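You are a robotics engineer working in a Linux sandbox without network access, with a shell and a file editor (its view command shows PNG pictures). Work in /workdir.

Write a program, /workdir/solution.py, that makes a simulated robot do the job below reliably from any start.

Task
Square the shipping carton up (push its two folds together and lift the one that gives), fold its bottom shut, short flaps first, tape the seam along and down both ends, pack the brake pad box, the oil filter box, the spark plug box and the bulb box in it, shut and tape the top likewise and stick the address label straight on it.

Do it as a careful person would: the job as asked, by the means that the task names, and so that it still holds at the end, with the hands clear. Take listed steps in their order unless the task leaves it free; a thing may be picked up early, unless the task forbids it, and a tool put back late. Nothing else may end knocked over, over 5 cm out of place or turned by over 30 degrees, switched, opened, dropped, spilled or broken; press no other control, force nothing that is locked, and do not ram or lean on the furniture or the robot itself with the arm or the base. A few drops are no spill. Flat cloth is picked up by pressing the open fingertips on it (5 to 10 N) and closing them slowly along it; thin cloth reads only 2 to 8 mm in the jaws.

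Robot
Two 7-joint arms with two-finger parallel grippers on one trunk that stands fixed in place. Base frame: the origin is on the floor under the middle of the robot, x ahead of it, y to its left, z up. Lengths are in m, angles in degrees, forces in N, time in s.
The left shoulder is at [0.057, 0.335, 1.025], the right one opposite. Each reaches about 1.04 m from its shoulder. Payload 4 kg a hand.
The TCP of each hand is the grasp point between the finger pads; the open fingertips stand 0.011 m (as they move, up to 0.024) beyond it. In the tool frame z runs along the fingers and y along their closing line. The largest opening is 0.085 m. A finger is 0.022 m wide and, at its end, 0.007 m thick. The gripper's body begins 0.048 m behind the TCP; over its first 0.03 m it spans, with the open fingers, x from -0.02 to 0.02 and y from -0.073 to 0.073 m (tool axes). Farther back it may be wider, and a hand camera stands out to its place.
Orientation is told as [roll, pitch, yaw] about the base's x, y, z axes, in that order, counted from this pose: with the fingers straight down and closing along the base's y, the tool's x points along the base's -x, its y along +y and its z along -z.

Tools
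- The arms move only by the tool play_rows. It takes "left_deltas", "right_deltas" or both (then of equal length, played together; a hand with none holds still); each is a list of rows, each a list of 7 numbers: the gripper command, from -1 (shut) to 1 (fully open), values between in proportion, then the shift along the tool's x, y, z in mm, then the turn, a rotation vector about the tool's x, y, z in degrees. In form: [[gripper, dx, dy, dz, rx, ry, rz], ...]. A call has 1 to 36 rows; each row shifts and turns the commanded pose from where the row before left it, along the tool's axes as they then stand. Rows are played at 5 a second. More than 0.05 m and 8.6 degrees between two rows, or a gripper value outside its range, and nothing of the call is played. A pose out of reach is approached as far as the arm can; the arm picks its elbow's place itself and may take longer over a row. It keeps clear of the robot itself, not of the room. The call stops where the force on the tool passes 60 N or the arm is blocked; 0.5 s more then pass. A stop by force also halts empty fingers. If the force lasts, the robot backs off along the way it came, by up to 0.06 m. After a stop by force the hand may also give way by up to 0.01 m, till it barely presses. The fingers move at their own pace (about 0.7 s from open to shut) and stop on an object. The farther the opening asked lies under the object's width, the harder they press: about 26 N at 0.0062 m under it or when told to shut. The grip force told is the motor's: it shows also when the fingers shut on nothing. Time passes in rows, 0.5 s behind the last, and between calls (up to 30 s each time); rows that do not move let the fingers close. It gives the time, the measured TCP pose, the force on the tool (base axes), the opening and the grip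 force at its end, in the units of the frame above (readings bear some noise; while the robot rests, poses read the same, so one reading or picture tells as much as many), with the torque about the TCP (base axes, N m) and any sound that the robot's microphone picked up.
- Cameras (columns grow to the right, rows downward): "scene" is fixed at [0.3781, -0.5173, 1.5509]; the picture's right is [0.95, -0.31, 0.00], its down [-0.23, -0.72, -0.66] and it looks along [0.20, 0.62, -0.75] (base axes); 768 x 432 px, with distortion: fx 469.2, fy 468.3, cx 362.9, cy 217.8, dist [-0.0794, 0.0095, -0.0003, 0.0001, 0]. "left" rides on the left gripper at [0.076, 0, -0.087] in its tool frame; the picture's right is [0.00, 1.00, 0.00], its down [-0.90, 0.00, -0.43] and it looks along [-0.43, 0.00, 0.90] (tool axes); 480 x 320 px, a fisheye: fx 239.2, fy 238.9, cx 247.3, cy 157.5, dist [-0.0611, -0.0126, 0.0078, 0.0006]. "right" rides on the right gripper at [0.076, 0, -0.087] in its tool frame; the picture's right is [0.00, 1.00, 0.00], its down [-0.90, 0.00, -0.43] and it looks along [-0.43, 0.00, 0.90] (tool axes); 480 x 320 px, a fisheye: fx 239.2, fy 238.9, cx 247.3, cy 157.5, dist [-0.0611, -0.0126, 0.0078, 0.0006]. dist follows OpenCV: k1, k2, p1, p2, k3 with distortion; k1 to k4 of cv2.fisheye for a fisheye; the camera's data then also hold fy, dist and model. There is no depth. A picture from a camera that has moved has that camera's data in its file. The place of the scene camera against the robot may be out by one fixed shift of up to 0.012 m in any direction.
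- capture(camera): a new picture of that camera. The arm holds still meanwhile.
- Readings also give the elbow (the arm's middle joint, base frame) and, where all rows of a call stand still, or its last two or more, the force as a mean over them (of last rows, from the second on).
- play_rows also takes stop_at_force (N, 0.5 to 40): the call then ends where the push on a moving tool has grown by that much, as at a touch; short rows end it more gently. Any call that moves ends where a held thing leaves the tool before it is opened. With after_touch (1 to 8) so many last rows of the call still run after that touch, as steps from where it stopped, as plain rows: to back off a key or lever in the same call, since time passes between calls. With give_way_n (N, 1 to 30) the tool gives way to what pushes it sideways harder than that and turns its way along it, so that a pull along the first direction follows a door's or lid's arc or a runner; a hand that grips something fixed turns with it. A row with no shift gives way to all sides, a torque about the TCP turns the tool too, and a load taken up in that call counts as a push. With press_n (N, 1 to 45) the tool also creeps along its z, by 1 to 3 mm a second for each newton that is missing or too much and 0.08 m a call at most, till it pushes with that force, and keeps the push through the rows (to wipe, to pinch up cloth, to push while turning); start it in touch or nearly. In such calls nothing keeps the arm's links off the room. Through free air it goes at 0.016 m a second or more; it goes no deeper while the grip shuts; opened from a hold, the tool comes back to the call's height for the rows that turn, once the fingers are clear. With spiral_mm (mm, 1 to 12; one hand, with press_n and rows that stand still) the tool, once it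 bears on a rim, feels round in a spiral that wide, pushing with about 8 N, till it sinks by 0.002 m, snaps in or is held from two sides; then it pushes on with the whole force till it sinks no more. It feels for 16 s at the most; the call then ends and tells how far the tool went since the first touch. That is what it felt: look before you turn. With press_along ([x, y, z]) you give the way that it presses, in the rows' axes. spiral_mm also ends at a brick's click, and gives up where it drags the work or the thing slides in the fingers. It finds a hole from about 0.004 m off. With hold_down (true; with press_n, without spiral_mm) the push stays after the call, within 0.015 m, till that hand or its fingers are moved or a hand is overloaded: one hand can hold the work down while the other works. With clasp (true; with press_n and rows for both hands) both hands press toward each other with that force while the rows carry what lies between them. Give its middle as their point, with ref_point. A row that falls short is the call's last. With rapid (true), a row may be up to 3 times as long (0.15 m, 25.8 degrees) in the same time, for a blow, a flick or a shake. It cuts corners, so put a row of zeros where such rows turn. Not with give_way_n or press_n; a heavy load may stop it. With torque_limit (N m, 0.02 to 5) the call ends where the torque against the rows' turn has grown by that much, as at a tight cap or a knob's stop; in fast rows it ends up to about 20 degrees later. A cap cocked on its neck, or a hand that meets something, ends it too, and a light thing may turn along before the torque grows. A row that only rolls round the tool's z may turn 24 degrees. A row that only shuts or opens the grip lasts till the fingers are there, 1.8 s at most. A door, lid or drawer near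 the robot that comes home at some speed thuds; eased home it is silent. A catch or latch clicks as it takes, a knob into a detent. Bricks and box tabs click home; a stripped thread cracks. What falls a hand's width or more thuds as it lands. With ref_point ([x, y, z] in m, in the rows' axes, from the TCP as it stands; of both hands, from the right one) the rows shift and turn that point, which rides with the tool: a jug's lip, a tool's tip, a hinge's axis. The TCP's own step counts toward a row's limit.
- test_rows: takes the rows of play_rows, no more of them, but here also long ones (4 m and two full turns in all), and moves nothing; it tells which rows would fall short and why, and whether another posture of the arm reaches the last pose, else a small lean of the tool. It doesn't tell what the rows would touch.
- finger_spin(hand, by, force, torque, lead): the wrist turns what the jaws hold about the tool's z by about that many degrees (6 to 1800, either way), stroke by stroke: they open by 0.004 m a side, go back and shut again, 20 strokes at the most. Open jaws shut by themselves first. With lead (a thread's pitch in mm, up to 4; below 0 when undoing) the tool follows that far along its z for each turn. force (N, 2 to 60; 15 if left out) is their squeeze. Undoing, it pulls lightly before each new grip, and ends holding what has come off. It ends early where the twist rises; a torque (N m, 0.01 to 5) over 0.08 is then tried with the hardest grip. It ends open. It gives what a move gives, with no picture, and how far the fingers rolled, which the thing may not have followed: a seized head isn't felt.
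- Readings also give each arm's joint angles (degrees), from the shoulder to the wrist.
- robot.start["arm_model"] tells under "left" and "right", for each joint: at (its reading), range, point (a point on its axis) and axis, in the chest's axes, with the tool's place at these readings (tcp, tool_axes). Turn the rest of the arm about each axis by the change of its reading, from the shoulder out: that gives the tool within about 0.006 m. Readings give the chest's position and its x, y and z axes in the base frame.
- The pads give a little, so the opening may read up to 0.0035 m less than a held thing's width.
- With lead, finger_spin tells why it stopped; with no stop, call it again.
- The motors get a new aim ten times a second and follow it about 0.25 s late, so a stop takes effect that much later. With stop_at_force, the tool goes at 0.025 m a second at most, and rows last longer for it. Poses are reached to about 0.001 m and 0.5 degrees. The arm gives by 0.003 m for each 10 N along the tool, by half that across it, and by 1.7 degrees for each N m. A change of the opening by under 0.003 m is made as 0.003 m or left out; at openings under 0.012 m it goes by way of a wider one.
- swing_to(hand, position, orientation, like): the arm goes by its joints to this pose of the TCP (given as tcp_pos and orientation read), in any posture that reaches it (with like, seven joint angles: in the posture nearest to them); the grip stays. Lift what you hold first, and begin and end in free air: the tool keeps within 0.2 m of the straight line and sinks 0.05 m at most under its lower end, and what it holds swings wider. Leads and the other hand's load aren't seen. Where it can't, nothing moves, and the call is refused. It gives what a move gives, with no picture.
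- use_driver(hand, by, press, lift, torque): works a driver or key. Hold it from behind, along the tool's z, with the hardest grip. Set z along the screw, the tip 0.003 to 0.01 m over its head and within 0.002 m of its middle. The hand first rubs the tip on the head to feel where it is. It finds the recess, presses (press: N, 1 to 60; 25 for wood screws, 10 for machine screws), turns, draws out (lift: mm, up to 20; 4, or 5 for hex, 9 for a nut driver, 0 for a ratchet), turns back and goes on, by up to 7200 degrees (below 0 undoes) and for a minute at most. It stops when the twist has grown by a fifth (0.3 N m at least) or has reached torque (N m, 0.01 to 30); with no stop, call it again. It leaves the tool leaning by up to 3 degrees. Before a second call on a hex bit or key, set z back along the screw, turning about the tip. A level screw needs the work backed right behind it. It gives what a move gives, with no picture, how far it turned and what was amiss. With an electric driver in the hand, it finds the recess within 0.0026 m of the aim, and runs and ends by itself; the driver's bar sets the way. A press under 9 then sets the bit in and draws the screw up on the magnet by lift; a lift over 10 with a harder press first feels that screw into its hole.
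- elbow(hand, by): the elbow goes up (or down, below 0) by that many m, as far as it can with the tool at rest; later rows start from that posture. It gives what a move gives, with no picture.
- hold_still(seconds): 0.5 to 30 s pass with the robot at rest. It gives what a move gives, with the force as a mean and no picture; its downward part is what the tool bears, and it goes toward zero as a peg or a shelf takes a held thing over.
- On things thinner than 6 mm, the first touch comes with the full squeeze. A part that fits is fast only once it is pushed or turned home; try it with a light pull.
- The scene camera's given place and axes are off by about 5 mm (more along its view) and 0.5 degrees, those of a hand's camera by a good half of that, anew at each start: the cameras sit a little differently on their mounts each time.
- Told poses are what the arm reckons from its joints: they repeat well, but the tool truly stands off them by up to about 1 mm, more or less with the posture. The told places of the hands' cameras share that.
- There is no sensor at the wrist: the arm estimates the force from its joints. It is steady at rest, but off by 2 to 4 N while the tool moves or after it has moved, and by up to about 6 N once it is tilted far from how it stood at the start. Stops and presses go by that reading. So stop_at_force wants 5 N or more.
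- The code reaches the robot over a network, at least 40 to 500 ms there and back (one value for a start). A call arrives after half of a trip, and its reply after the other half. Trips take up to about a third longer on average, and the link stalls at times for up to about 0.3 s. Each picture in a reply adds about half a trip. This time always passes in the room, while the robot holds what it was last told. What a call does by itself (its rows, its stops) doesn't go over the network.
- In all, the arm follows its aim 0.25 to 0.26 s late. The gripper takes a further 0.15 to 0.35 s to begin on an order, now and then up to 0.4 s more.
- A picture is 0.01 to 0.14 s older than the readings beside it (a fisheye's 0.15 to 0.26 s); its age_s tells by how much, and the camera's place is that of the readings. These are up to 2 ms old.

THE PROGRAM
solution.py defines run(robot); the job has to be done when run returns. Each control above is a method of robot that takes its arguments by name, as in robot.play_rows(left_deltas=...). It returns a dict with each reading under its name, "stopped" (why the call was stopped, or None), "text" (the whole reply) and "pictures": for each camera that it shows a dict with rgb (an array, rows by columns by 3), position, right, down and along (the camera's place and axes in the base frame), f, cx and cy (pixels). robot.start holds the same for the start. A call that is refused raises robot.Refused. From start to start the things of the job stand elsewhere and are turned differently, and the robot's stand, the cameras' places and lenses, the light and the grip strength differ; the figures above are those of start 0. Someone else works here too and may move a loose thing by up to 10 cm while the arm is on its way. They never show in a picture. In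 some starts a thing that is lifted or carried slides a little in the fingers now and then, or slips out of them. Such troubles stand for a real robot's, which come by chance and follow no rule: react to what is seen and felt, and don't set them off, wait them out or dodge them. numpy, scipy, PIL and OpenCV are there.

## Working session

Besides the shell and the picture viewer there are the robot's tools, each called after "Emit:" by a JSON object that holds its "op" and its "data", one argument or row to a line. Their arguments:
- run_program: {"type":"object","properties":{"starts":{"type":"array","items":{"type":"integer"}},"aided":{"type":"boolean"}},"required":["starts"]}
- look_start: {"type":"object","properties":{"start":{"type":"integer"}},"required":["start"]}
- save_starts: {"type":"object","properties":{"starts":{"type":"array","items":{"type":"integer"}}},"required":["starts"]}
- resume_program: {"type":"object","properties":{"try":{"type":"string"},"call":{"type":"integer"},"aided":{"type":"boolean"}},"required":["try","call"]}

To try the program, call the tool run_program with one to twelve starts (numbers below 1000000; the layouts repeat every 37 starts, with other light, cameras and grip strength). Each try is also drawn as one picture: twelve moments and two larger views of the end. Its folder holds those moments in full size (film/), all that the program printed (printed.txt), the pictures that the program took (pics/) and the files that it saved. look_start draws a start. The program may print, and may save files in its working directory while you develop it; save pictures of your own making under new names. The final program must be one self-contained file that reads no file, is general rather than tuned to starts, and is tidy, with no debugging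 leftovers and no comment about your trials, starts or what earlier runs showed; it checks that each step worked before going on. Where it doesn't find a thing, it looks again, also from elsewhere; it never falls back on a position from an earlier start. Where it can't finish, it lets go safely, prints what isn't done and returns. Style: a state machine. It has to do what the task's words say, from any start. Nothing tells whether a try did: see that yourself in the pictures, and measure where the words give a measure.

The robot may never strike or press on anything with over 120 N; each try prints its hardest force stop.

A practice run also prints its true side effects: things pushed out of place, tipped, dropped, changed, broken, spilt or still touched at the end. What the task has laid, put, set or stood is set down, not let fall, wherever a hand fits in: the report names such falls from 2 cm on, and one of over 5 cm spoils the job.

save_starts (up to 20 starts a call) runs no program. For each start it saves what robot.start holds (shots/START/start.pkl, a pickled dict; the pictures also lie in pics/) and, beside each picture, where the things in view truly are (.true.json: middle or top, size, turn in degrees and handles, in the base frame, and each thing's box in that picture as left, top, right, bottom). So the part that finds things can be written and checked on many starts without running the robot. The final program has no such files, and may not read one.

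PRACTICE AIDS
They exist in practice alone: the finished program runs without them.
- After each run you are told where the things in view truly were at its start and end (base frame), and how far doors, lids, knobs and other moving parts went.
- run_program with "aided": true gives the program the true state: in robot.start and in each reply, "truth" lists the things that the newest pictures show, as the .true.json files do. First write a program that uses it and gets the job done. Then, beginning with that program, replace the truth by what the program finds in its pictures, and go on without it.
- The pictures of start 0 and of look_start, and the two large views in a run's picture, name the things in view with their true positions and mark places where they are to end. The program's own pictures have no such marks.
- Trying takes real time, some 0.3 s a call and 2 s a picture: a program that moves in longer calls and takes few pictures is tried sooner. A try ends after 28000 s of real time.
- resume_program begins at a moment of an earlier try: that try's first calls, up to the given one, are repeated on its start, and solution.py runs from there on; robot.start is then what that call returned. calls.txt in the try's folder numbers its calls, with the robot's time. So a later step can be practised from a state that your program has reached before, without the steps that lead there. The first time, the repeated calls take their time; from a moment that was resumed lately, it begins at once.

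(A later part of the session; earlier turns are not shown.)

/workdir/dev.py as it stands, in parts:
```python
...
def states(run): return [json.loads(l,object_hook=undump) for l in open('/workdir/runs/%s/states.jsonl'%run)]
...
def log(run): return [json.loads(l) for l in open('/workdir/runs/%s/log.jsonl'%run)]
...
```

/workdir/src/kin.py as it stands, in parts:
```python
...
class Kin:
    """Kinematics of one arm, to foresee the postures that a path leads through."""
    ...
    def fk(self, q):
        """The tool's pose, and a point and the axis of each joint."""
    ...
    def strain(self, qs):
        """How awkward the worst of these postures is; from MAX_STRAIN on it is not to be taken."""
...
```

```bash
cd /workdir && cat geo.py; cat > t8.py <<'E'
from dev import *
run='065_start27'
M=states(run)[0]['model']; k=Kin(M,'right')
for d in log(run):
    if d['name']!='capture' and (104<=d['n']<=135 or 295<=d['n']<=333):
        q=d['right_joint angles']; t,P,A=k.fk(q)
        print(d['n'],d['tag'][-20:],np.round(q).astype(int),'elb',P[3].round(3),'wr',P[5].round(3),'str %.1f'%k.strain([q]), d['stopped'] and d['stopped'][-60:] or '')
print([d['tail'] for d in log(run) if d['n']==131])
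print(k.points)
E
python3 t8.py; grep -l "robot's body" runs/*/log.jsonl | head -20
```

```text
from scipy.spatial import cKDTree
def boxpts(lo,hi,h=0.004):
    lo,hi=np.minimum(lo,hi),np.maximum(lo,hi)
    g=[np.linspace(a,b,max(2,int(np.ceil((b-a)/h))+1)) for a,b in zip(lo,hi)]
    P=np.stack(np.meshgrid(*g,indexing='ij'),-1).reshape(-1,3)
    return P[((np.isclose(P,lo))|(np.isclose(P,hi))).any(1)]
def cylpts(c,r,z0,z1,h=0.004):
    a=np.linspace(0,2*np.pi,int(2*np.pi*r/h)+2); out=[]
    for z in np.linspace(z0,z1,int(abs(z1-z0)/h)+2): out.append(np.c_[c[0]+r*np.cos(a),c[1]+r*np.sin(a),a*0+z])
    for z in (z0,z1):
        for q in np.arange(0,r,h): out.append(np.c_[c[0]+q*np.cos(a),c[1]+q*np.sin(a),a*0+z])
    return np.vstack(out)
_H={}
def handpts(w):
    w=round(w,3)
    if w in _H: return _H[w]
    t=tip_reach(w); d=0.8*(1-w/0.085)
    prof=[(w/2,t-0.04),(w/2,t),(w/2+0.007,t),(w/2+0.009,t-0.03),(w/2+0.028,t-0.045),(w/2+0.031,t-0.051),(0.0356+0.0315*np.cos(d)+0.00376*np.sin(d),-0.0835+0.0315*np.sin(d)-0.00376*np.cos(d)),(0.0375,-0.09)]
    P=[]
    for (y0,z0),(y1,z1) in zip(prof,prof[1:]):
        for f in np.linspace(0,1,12):
            for x in np.linspace(-1,1,6):
                z=z0+(z1-z0)*f
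                for s in (1,-1): P.append([x*(0.011 if z>t-0.04 else 0.014),s*(y0+(y1-y0)*f),z])
    for f in np.linspace(0,1,15):
        for x in np.linspace(-0.02,0.02,9):
            for s in (1,-1): P.append([x,s*(0.008+(w/2+0.002-0.008)*f),-0.0775+(t-0.0445+0.0775)*f])
    P=np.vstack([P,boxpts([-0.025,-0.0375,-0.063],[0.025,0.0375,-0.09]),cylpts((0,0),0.0375,-0.085,-0.15),cylpts((0,0),0.04,-0.15,-0.31,0.006),
      boxpts([0.063,-0.015,-0.083],[0.097,0.015,-0.114]),boxpts([-0.031,-0.015,-0.082],[-0.053,0.015,-0.12]),boxpts([0.037,-0.046,-0.14],[0.07,0.046,-0.165])])
    _H[w]=P; return P
GUNPTS=np.vstack([cylpts((0,0),0.012,-0.029,0.027),cylpts((-0.103,0.0605),0.052,-0.029,0.028),boxpts([-0.294,0.0225,-0.015],[-0.162,0.0445,0.015]),boxpts([-0.165,0.01,-0.029],[-0.01,0.03,-0.026]),boxpts([-0.165,0.02,-0.029],[-0.1,0.08,-0.026]),boxpts([-0.02,0.015,-0.029],[-0.011,0.026,0.025])])
def hp(P): return P@handpts(P.w or 0)
def gap(A,B): return round(float(cKDTree(B).query(A)[0].min())*1000,1)
def armpts(k,q):
    t,P,A=k.fk(q); J=[P[1],P[3],P[5],t.back(0.15).p]
    return np.vstack([np.linspace(a,b,20) for a,b in zip(J,J[1:])])
runs/061_start27/log.jsonl
runs/065_start27/log.jsonlTraceback (most recent call last):
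  File "/workdir/t8.py", line 7, in <module>
    print(d['n'],d['tag'][-20:],np.round(q).astype(int),'elb',P[3].round(3),'wr',P[5].round(3),'str %.1f'%k.strain([q]), d['stopped'] and d['stopped'][-60:] or '')
                                                                                                          ~~~~~~~~^^^^^
  File "<string>", line 67, in strain
TypeError: list indices must be integers or slices, not list
```

```bash
cd /workdir && ls runs/065_start27 runs/065_start27/film; cat runs/065_start27/printed.txt | tail -20
```

```text
runs/065_start27:
calls.txt
film
film.png
log.jsonl
out.txt
pics
printed.txt
solution.py
states.jsonl

runs/065_start27/film:
00_0s.png
01_52s.png
02_99s.png
03_172s.png
04_244s.png
05_387s.png
06_538s.png
07_778s.png
08_912s.png
09_1126s.png
10_1323s.png
11_1602s.png
tape: stopped in row 11 (right hand): the arm was blocked (forearm on the robot's body); the commanded pose is now the measured one
tape: the work is out of the right arm's reach
take_box: the oil filter box is not where it was
```

```bash
cd /workdir && sed -i "s/q=d\['right_joint angles'\]/q=np.array(d['right_joint angles'])/" t8.py && python3 t8.py; grep "robot's body" runs/061_start27/out.txt | cut -c1-200
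```

```text
104 /hold_gun_ready:1243 [ -37   40  -57   73  -14   38 -123] elb [ 0.265 -0.496  1.352] wr [ 0.563 -0.401  1.323] str 0.7 
105 /hold_gun_ready:1243 [ -37   40  -57   73  -14   38 -123] elb [ 0.265 -0.495  1.353] wr [ 0.563 -0.4    1.324] str 0.7 
106 /hold_gun_ready:1243 [ -37   40  -57   73  -14   38 -123] elb [ 0.265 -0.495  1.353] wr [ 0.563 -0.4    1.324] str 0.7 
106 /hold_gun_ready:1243 [ -37   40  -57   73  -14   38 -123] elb [ 0.265 -0.495  1.353] wr [ 0.563 -0.4    1.324] str 0.7 
107 /hold_gun_ready:1243 [-36  43 -65  69 -46  13 -87] elb [ 0.283 -0.504  1.336] wr [ 0.574 -0.382  1.336] str 1.1 
107 /hold_gun_ready:1243 [-36  43 -65  69 -46  13 -87] elb [ 0.283 -0.504  1.336] wr [ 0.574 -0.382  1.336] str 1.1 
108 /hold_gun_ready:1243 [  10   32   29   62  -60   69 -109] elb [ 0.284 -0.295  1.379] wr [ 0.589 -0.37   1.375] str 0.2 
109 /hold_gun_ready:1243 [  10   33   29   61  -60   70 -109] elb [ 0.287 -0.296  1.378] wr [ 0.592 -0.371  1.377] str 0.2 
109 /hold_gun_ready:1243 [  10   33   29   61  -60   70 -109] elb [ 0.287 -0.296  1.378] wr [ 0.592 -0.371  1.377] str 0.2 
109 /hold_gun_ready:1243 [  10   33   29   61  -60   70 -109] elb [ 0.287 -0.296  1.378] wr [ 0.592 -0.371  1.377] str 0.2 
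110 /hold_gun_ready:1243 [  0  38   0  60 -79  38 -78] elb [ 0.318 -0.336  1.357] wr [ 0.63  -0.332  1.314] str 0.4 
110 /hold_gun_ready:1243 [  0  38   0  60 -79  38 -78] elb [ 0.318 -0.336  1.357] wr [ 0.63  -0.332  1.314] str 0.4 
111 state:1691/tape:1414 [  0  38   0  60 -79  38 -78] elb [ 0.318 -0.337  1.357] wr [ 0.63  -0.333  1.314] str 0.4 
112 state:1691/tape:1415 [  0  38   0  60 -79  38 -78] elb [ 0.318 -0.337  1.357] wr [ 0.63  -0.333  1.314] str 0.4 
113 e:1416/lead_gun:1246 [ -12   61    7   38  -62   83 -122] elb [ 0.421 -0.41   1.226] wr [ 0.721 -0.49   1.177] str 0.1 
114 e:1417/lay_tape:1257 [ -10   56    7   47  -61   79 -118] elb [ 0.404 -0.398  1.258] wr [ 0.7   -0.473  1.186] str 0.1 
116 e:1417/lay_tape:1265 [  -9   52    7   48  -60   79 -119] elb [ 0.389 -0.389  1.28 ] wr [ 0.69  -0.461  1.225] str 0.1 
118 e:1417/lay_tape:1265 [  -8   49    8   49  -58   78 -120] elb [ 0.372 -0.379  1.302] wr [ 0.676 -0.448  1.261] str 0.1 
119 e:1418/lead_gun:1246 [  -2   36    9   65  -55   66 -112] elb [ 0.306 -0.342  1.366] wr [ 0.612 -0.388  1.307] str 0.0 
120 e:1419/lay_tape:1257 [  -1   34    9   68  -56   64 -110] elb [ 0.297 -0.34   1.372] wr [ 0.602 -0.383  1.306] str 0.0 
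122 e:1419/lay_tape:1265 [  13   18    8   91  -50   40 -106] elb [ 0.192 -0.306  1.424] wr [ 0.488 -0.277  1.321] str 0.1 
123 e:1420/hold_lid:1238 [  13   19    8   90  -50   40 -106] elb [ 0.193 -0.306  1.423] wr [ 0.489 -0.279  1.322] str 0.1 ng left the tool; the commanded pose is now the measured one
124 e:1420/hold_lid:1238 [  12   19    8   90  -50   40 -105] elb [ 0.193 -0.306  1.423] wr [ 0.489 -0.279  1.321] str 0.1 
125 e:1421/lay_tape:1257 [  12   19    8   91  -50   40 -105] elb [ 0.193 -0.306  1.423] wr [ 0.489 -0.279  1.32 ] str 0.1 
127 e:1421/lay_tape:1265 [  37    9   14  106  -27   16 -126] elb [ 0.115 -0.294  1.44 ] wr [ 0.376 -0.176  1.309] str 0.1 
129 e:1421/lay_tape:1265 [ 112   20   79  116   -2    5 -159] elb [ 0.013 -0.188  1.418] wr [ 0.265 -0.074  1.268] str 3.2 
131 e:1421/lay_tape:1265 [ 123   38   87  118  -17    4 -152] elb [-0.073 -0.104  1.354] wr [ 0.2   -0.015  1.225] str 6.4 he robot's body); the commanded pose is now the measured one
132 1691/leave_seam:1434 [ 129   37   96  111  -16   16 -151] elb [-0.095 -0.122  1.356] wr [ 0.185 -0.002  1.281] str 7.7 
133 1691/leave_seam:1437 [ 130   38   96  111  -16   16 -151] elb [-0.097 -0.12   1.355] wr [ 0.184 -0.002  1.279] str 7.8 
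134 m:1439/lead_gun:1246 [  23   33   48   67  -70   74 -104] elb [ 0.277 -0.247  1.375] wr [ 0.573 -0.353  1.37 ] str 0.6 
135 1691/leave_seam:1441 [  23   33   48   67  -70   74 -105] elb [ 0.276 -0.247  1.376] wr [ 0.573 -0.353  1.373] str 0.6 
295 /hold_gun_ready:1243 [ -38   38  -57   74  -14   36 -124] elb [ 0.258 -0.493  1.358] wr [ 0.556 -0.399  1.325] str 0.7 
296 /hold_gun_ready:1243 [ -38   38  -57   74  -14   36 -124] elb [ 0.258 -0.493  1.358] wr [ 0.556 -0.399  1.325] str 0.7 
297 /hold_gun_ready:1243 [ -38   38  -57   74  -14   36 -124] elb [ 0.258 -0.493  1.358] wr [ 0.556 -0.399  1.325] str 0.7 
297 /hold_gun_ready:1243 [ -38   38  -57   74  -14   36 -124] elb [ 0.258 -0.493  1.358] wr [ 0.556 -0.399  1.325] str 0.7 
298 /hold_gun_ready:1243 [-37  42 -64  72 -46  14 -89] elb [ 0.274 -0.506  1.341] wr [ 0.564 -0.384  1.332] str 1.1 
298 /hold_gun_ready:1243 [-37  42 -64  72 -46  14 -89] elb [ 0.274 -0.506  1.341] wr [ 0.564 -0.384  1.332] str 1.1 
299 /hold_gun_ready:1243 [ -16   30  -18   67  -36   52 -117] elb [ 0.261 -0.393  1.389] wr [ 0.574 -0.38   1.36 ] str 0.1 
300 /hold_gun_ready:1243 [ -15   30  -18   66  -35   52 -118] elb [ 0.262 -0.391  1.389] wr [ 0.575 -0.378  1.363] str 0.1 
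300 /hold_gun_ready:1243 [ -15   30  -18   66  -35   52 -118] elb [ 0.262 -0.391  1.389] wr [ 0.575 -0.378  1.363] str 0.1 
300 /hold_gun_ready:1243 [ -15   30  -18   66  -35   52 -118] elb [ 0.262 -0.391  1.389] wr [ 0.575 -0.378  1.363] str 0.1 
301 /hold_gun_ready:1243 [-20  36 -35  65 -60  26 -85] elb [ 0.287 -0.422  1.367] wr [ 0.593 -0.354  1.337] str 0.6 
301 /hold_gun_ready:1243 [-20  36 -35  65 -60  26 -85] elb [ 0.287 -0.422  1.367] wr [ 0.593 -0.354  1.337] str 0.6 
302 state:1691/tape:1414 [-20  36 -35  65 -60  26 -85] elb [ 0.287 -0.422  1.367] wr [ 0.593 -0.354  1.337] str 0.6 
303 state:1691/tape:1415 [-20  36 -35  65 -60  26 -85] elb [ 0.287 -0.422  1.367] wr [ 0.593 -0.354  1.337] str 0.6 
304 e:1416/lead_gun:1246 [ -20   59  -16   48  -47   70 -120] elb [ 0.394 -0.46   1.246] wr [ 0.695 -0.496  1.163] str 0.1 
305 e:1417/lay_tape:1257 [ -20   54  -16   56  -47   65 -117] elb [ 0.377 -0.454  1.271] wr [ 0.674 -0.479  1.171] str 0.1 
307 e:1417/lay_tape:1265 [ -20   51  -16   56  -47   66 -120] elb [ 0.365 -0.445  1.29 ] wr [ 0.668 -0.471  1.209] str 0.1 
309 e:1417/lay_tape:1265 [ -19   46  -16   58  -46   64 -120] elb [ 0.345 -0.433  1.317] wr [ 0.65  -0.454  1.245] str 0.1 
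310 e:1418/lead_gun:1246 [ -16   35  -16   72  -45   54 -114] elb [ 0.289 -0.402  1.371] wr [ 0.592 -0.396  1.289] str 0.1 
311 e:1419/lay_tape:1257 [ -17   34  -18   74  -44   51 -113] elb [ 0.281 -0.403  1.375] wr [ 0.584 -0.39   1.291] str 0.1 
313 e:1419/lay_tape:1265 [  -9   19  -21   95  -44   29 -108] elb [ 0.192 -0.358  1.423] wr [ 0.474 -0.284  1.304] str 0.1 
314 e:1420/hold_lid:1238 [  -9   19  -20   94  -44   29 -108] elb [ 0.193 -0.357  1.423] wr [ 0.475 -0.284  1.305] str 0.1 
315 e:1421/lay_tape:1257 [  -9   19  -21   94  -44   29 -108] elb [ 0.193 -0.357  1.423] wr [ 0.475 -0.284  1.305] str 0.1 
317 e:1421/lay_tape:1265 [  20    9   -6  109  -25    9 -128] elb [ 0.123 -0.312  1.44 ] wr [ 0.368 -0.181  1.294] str 0.0 
319 e:1421/lay_tape:1265 [ 110   20   77  118    0    0 -162] elb [ 0.017 -0.186  1.418] wr [ 0.264 -0.079  1.256] str 3.0 
321 e:1421/lay_tape:1265 [120  34  67 118 -92 -20 -78] elb [-0.052 -0.114  1.369] wr [0.162 0.019 1.181] str 7.0 
322 e:1422/hold_lid:1238 [120  34  67 118 -92 -20 -78] elb [-0.052 -0.114  1.369] wr [0.162 0.019 1.181] str 7.0 
323 e:1423/lead_gun:1246 [115  34  54 117 -92 -30 -79] elb [-0.034 -0.108  1.37 ] wr [0.143 0.041 1.156] str 4.3 
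324 e:1424/lay_tape:1257 [114  33  55 118 -87 -28 -83] elb [-0.028 -0.113  1.374] wr [0.151 0.029 1.159] str 4.1 
326 e:1424/lay_tape:1265 [110  34  50 120 -82 -30 -90] elb [-0.016 -0.103  1.371] wr [0.155 0.026 1.14 ] str 3.1 
328 e:1424/lay_tape:1265 [ 104   36   41  122  -74  -35 -100] elb [ 0.007 -0.084  1.362] wr [0.157 0.024 1.108] str 1.9 
329 m:1431/lead_gun:1246 [105  35  41 120 -81 -34 -95] elb [ 0.001 -0.09   1.366] wr [0.148 0.035 1.117] str 2.0 ng left the tool; the commanded pose is now the measured one
330 m:1431/lead_gun:1246 [106  35  41 120 -82 -34 -95] elb [ 0.001 -0.094  1.368] wr [0.146 0.035 1.121] str 2.0 
331 1691/leave_seam:1437 [106  35  41 120 -82 -34 -94] elb [ 0.001 -0.094  1.368] wr [0.146 0.035 1.121] str 2.0 
332 m:1439/lead_gun:1246 [ -38   47  -80   70 -150  -47   21] elb [ 0.291 -0.524  1.318] wr [ 0.557 -0.361  1.358] str 3.1 
333 1691/leave_seam:1441 [ -38   47  -80   69 -150  -48   21] elb [ 0.292 -0.524  1.318] wr [ 0.558 -0.363  1.361] str 3.1 
333 46/set_gun_down:1286 [ -38   47  -80   69 -150  -48   21] elb [ 0.292 -0.524  1.318] wr [ 0.558 -0.363  1.361] str 3.1 
333 46/set_gun_down:1286 [ -38   47  -80   69 -150  -48   21] elb [ 0.292 -0.524  1.318] wr [ 0.558 -0.363  1.361] str 3.1 
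[["right hand out of reach, approached as far as the arm can: row 10 (row 10: the arm would meet the robot's body; short by 0.008 m and 1.0 degrees)", 'the right forearm leant on something, up to 49 N', 'heard: rip', 'hardest press of base, trunk or arm so far: 46 N', 'stops so far: 1', "stopped in row 11 (right hand): the arm was blocked (forearm on the robot's body); the commanded pose is now the measured one"]]
[[ 0.0597 -0.3299  0.8964]
 [ 0.0618 -0.3349  1.0248]
 [ 0.1386 -0.3098  1.2192]
 [ 0.209  -0.2738  1.4142]
 [ 0.3697 -0.141   1.4098]
 [ 0.4534 -0.076   1.4073]
 [ 0.4533 -0.0759  1.2398]]
  ! 160 work:1557/state:1637/tape:1394/lay_tape:1232 hand out of reach, approached as far as the arm can: row 5 (row 5: the arm would meet the robot's body; short by 0.005 m and 0.0 degrees) | heard: 
TROUBLE 160 right hand out of reach, approached as far as the arm can: row 5 (row 5: the arm would meet the robot's body; short by 0.005 m and 0.0 degrees) [('tape', 1394), ('lay_tape', 1232), ('move'
  ! 232 work:1557/state:1637/tape:1394/lay_tape:1232 hand out of reach, approached as far as the arm can: row 5 (row 5: the arm would meet the robot's body; short by 0.008 m and 0.0 degrees) | heard: 
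TROUBLE 232 right hand out of reach, approached as far as the arm can: row 5 (row 5: the arm would meet the robot's body; short by 0.008 m and 0.0 degrees) [('tape', 1394), ('lay_tape', 1232), ('move'
  ! 346 work:1557/state:1637/tape:1393/lead_gun:1216 out of reach, approached as far as the arm can: row 6 (row 6: the arm would meet the robot's body; short by 0.003 m and 0.0 degrees) | stops so far
TROUBLE 346 right hand out of reach, approached as far as the arm can: row 6 (row 6: the arm would meet the robot's body; short by 0.003 m and 0.0 degrees) [('tape', 1393), ('lead_gun', 1216), ('move'
```

View /workdir/runs/065_start27/film.png

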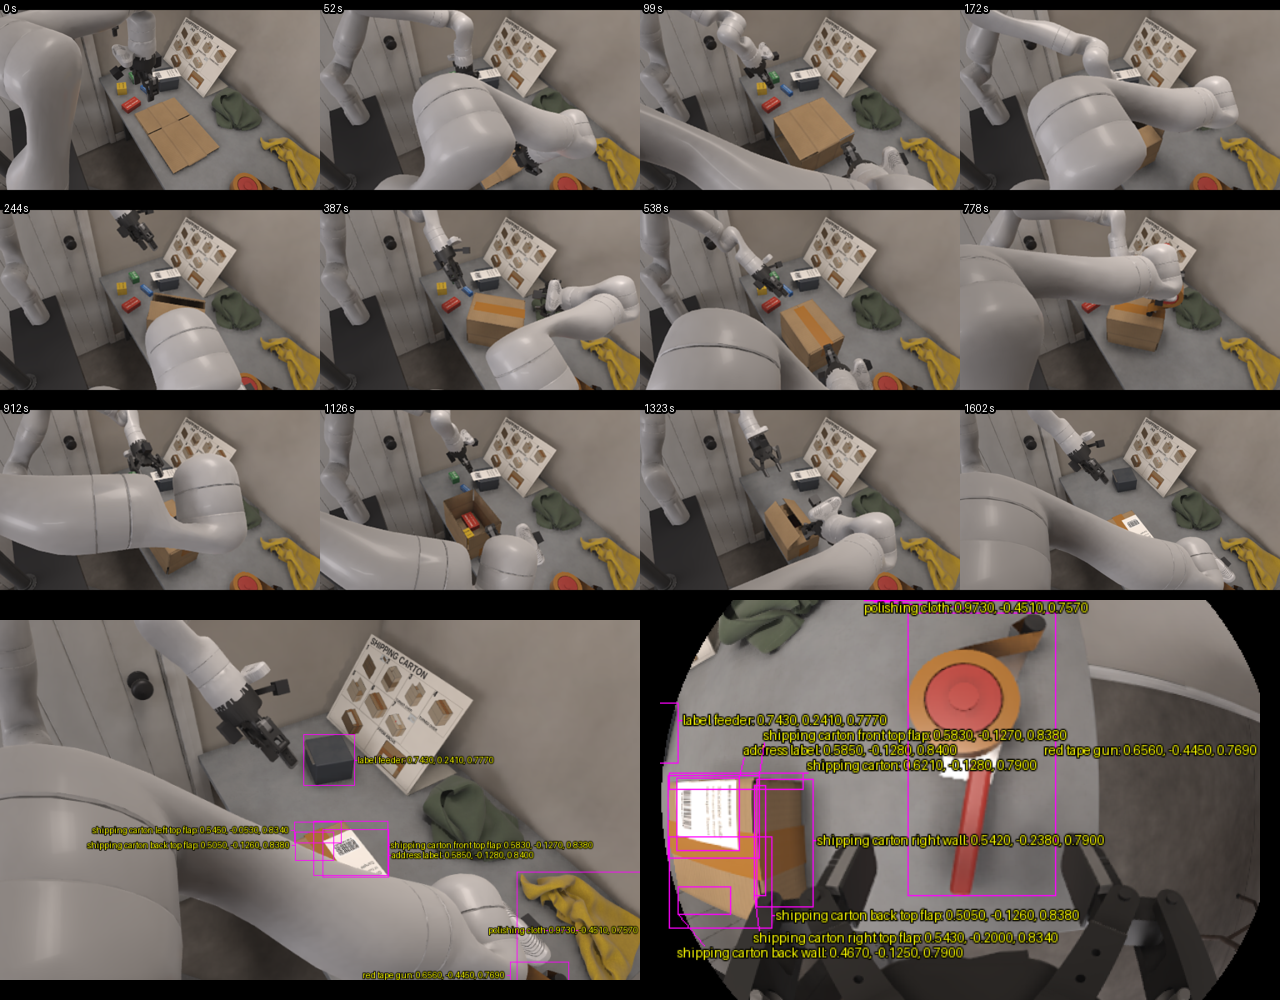

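```bash
cd /workdir && cat > t8.py <<'E'
from dev import *
for run in ('061_start27','065_start27'):
  M=states(run)[0]['model']; k=Kin(M,'right')
  for d in log(run):
    if d['name']=='play_rows' and any("robot's body" in l for l in d['tail']):
        q=np.array(d['right_joint angles']); t,P,A=k.fk(q)
        print(d['n'],d['tag'][-20:],np.round(q).astype(int),'elb',P[3].round(3),'wr',P[5].round(3),'tcp',t.p.round(3))
# closest approach per run
import os
for f in sorted(glob.glob('runs/06[0-5]*/log.jsonl')):
    run=f.split('/')[1]; M=states(run)[0]['model']; k=Kin(M,'right'); best=(9,)
    for d in log(run):
        if d['name']=='play_rows' and 'tape' in d['tag']:
            q=np.array(d['right_joint angles']); t,P,A=k.fk(q)
            S=np.vstack([np.linspace(P[3],P[5],20),np.linspace(P[5],t.p,20)]); r=np.hypot(S[:,0],S[:,1]); i=r.argmin()
            if r[i]<best[0]: best=(r[i].round(3),S[i].round(3),P[3].round(3),P[5].round(3),q.round())
    print(run,*best)
E
python3 t8.py
```

```text
160 e:1394/lay_tape:1232 [ -54  -53  -85  144 -160   35  -12] elb [-0.148 -0.062  1.274] wr [ 0.123 -0.125  1.128] tcp [ 0.396 -0.012  1.035]
232 e:1394/lay_tape:1232 [ -73  -35 -124  145  -29  -46 -143] elb [-0.029 -0.098  1.365] wr [ 0.128 -0.115  1.093] tcp [ 0.403 -0.01   0.998]
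346 e:1393/lead_gun:1216 [ -51  -51  -89  138 -173   23   -2] elb [-0.156 -0.08   1.286] wr [ 0.12  -0.089  1.136] tcp [0.399 0.011 1.045]
131 e:1421/lay_tape:1265 [ 123   38   87  118  -17    4 -152] elb [-0.073 -0.104  1.354] wr [ 0.2   -0.015  1.225] tcp [0.465 0.055 1.081]
060_start14 0.136 [ 0.136 -0.009  1.136] [ 0.212 -0.181  1.388] [ 0.136 -0.009  1.136] [ 46.  31. -41. 125. -68. -78. -86.]
060_start16 0.144 [ 0.137 -0.047  1.129] [ 0.245 -0.202  1.38 ] [ 0.137 -0.047  1.129] [ 37.  33. -52. 131. -63. -84. -87.]
060_start22 0.132 [0.131 0.013 1.135] [ 0.163 -0.16   1.395] [0.131 0.013 1.135] [ 60.  29. -24. 122. -71. -70. -87.]
060_start32 0.22 [ 0.216 -0.042  1.133] [ 0.236 -0.22   1.391] [ 0.216 -0.042  1.133] [ 34.  30. -37. 125. -54. -66. -87.]
061_start27 0.085 [ 0.004 -0.085  1.199] [-0.156 -0.08   1.286] [ 0.12  -0.089  1.136] [ -51.  -51.  -89.  138. -173.   23.   -2.]
061_start33 0.157 [0.14  0.071 1.133] [ 0.252 -0.134  1.344] [0.14  0.071 1.133] [ 47.  41. -48. 110. -66. -83. -75.]
061_start6 0.13 [0.13  0.    1.175] [ 0.126 -0.145  1.397] [0.131 0.027 1.134] [ 72.  28.  -9. 120. -73. -63. -88.]
061_start7 0.158 [ 0.158 -0.008  1.136] [ 0.195 -0.182  1.395] [ 0.158 -0.008  1.136] [ 49.  29. -32. 124. -66. -71. -87.]
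062_start11 0.145 [ 0.137 -0.049  1.259] [ 0.105 -0.137  1.396] [0.165 0.031 1.136] [ 78.  28.   6. 118. -71. -54. -90.]
062_start12 0.152 [ 0.151 -0.012  1.188] [ 0.138 -0.147  1.396] [0.155 0.024 1.133] [ 68.  28.  -9. 119. -69. -61. -88.]
062_start20 0.166 [ 0.166 -0.004  1.145] [ 0.163 -0.163  1.397] [0.167 0.004 1.131] [ 60.  28. -16. 122. -66. -64. -89.]
062_start24 0.164 [ 0.164 -0.004  1.134] [ 0.192 -0.178  1.394] [ 0.164 -0.004  1.134] [ 51.  29. -29. 123. -66. -70. -87.]
062_start27 0.161 [ 0.145 -0.071  1.134] [ 0.276 -0.23   1.371] [ 0.145 -0.071  1.134] [ 27.  35. -62. 134. -63. -88. -85.]
062_start30 0.169 [ 0.166 -0.031  1.13 ] [ 0.238 -0.202  1.384] [ 0.166 -0.031  1.13 ] [ 38.  32. -44. 127. -62. -77. -86.]
062_start33 0.16 [0.141 0.076 1.13 ] [ 0.25  -0.13   1.343] [0.141 0.076 1.13 ] [ 48.  42. -46. 110. -66. -83. -75.]
062_start35 0.172 [ 0.167 -0.04   1.133] [ 0.242 -0.211  1.385] [ 0.167 -0.04   1.133] [ 35.  32. -47. 128. -62. -78. -86.]
063_start18 0.172 [ 0.171 -0.017  1.132] [ 0.179 -0.181  1.4  ] [ 0.171 -0.017  1.132] [ 53.  27. -23. 125. -65. -67. -90.]
063_start21 0.147 [ 0.146 -0.014  1.191] [ 0.129 -0.149  1.398] [0.151 0.022 1.135] [ 71.  28.  -6. 120. -70. -60. -89.]
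063_start24 0.165 [ 0.165 -0.01   1.134] [ 0.164 -0.174  1.402] [ 0.165 -0.01   1.134] [ 58.  27. -18. 124. -65. -64. -90.]
063_start25 0.172 [ 0.171 -0.022  1.06 ] [ 0.288 -0.144  1.325] [ 0.171 -0.022  1.06 ] [ 41.  45. -42. 128. -55. -87. -94.]
063_start26 0.158 [ 0.156 -0.024  1.131] [ 0.223 -0.193  1.387] [ 0.156 -0.024  1.131] [ 42.  31. -41. 127. -63. -76. -86.]
063_start27 0.492 [ 0.139 -0.472  1.413] [ 0.139 -0.472  1.413] [ 0.451 -0.442  1.389] [-58.  24. -62.  84.  -7.  60.  -2.]
063_start35 0.166 [ 0.147 -0.077  1.056] [ 0.288 -0.149  1.328] [ 0.147 -0.077  1.056] [  40.   44.  -43.  139.  -55.  -93. -102.]
063_start36 0.149 [0.149 0.002 1.149] [ 0.152 -0.16   1.399] [0.149 0.011 1.135] [ 63.  28. -16. 121. -69. -65. -88.]
064_start1 0.171 [ 0.171 -0.005  1.131] [ 0.199 -0.178  1.392] [ 0.171 -0.005  1.131] [ 49.  30. -29. 123. -60. -67. -87.]
064_start23 0.17 [ 0.168 -0.027  1.185] [ 0.15  -0.155  1.397] [0.173 0.008 1.129] [ 64.  28.  -9. 121. -60. -58. -92.]
064_start27 0.147 [ 0.137 -0.053  1.055] [ 0.311 -0.139  1.303] [ 0.137 -0.053  1.055] [ 39.  49. -51. 135. -53. -97. -94.]
064_start28 0.155 [ 0.148 -0.048  1.243] [ 0.115 -0.141  1.396] [0.171 0.02  1.132] [ 75.  28.   4. 120. -65. -53. -92.]
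064_start29 0.175 [ 0.175 -0.009  1.056] [ 0.284 -0.135  1.323] [ 0.175 -0.009  1.056] [ 42.  46. -39. 126. -52. -84. -92.]
064_start31 0.152 [ 0.144 -0.05   1.257] [ 0.113 -0.136  1.394] [0.172 0.028 1.132] [ 76.  28.   5. 118. -64. -52. -92.]
064_start32 0.19 [ 0.179 -0.062  1.244] [ 0.148 -0.155  1.397] [0.202 0.006 1.132] [ 65.  28.  -3. 120. -62. -55. -92.]
064_start34 0.157 [ 0.15  -0.046  1.244] [ 0.119 -0.141  1.396] [0.172 0.023 1.133] [ 74.  28.   3. 119. -64. -53. -92.]
065_start17 0.127 [ 0.121 -0.039  1.236] [ 0.083 -0.143  1.401] [0.143 0.021 1.14 ] [ 85.  26.  11. 120. -66. -49. -92.]
065_start22 0.069 [ 0.055 -0.042  1.332] [ 0.055 -0.042  1.332] [0.156 0.028 1.042] [  92.   43.   24.  122.  -67.  -44. -110.]
065_start27 0.061 [ 0.041 -0.045  1.28 ] [-0.034 -0.108  1.37 ] [0.143 0.041 1.156] [115.  34.  54. 117. -92. -30. -79.]
065_start33 0.146 [ 0.146 -0.001  1.137] [ 0.159 -0.171  1.401] [ 0.146 -0.001  1.137] [ 60.  27. -20. 123. -64. -63. -88.]
```

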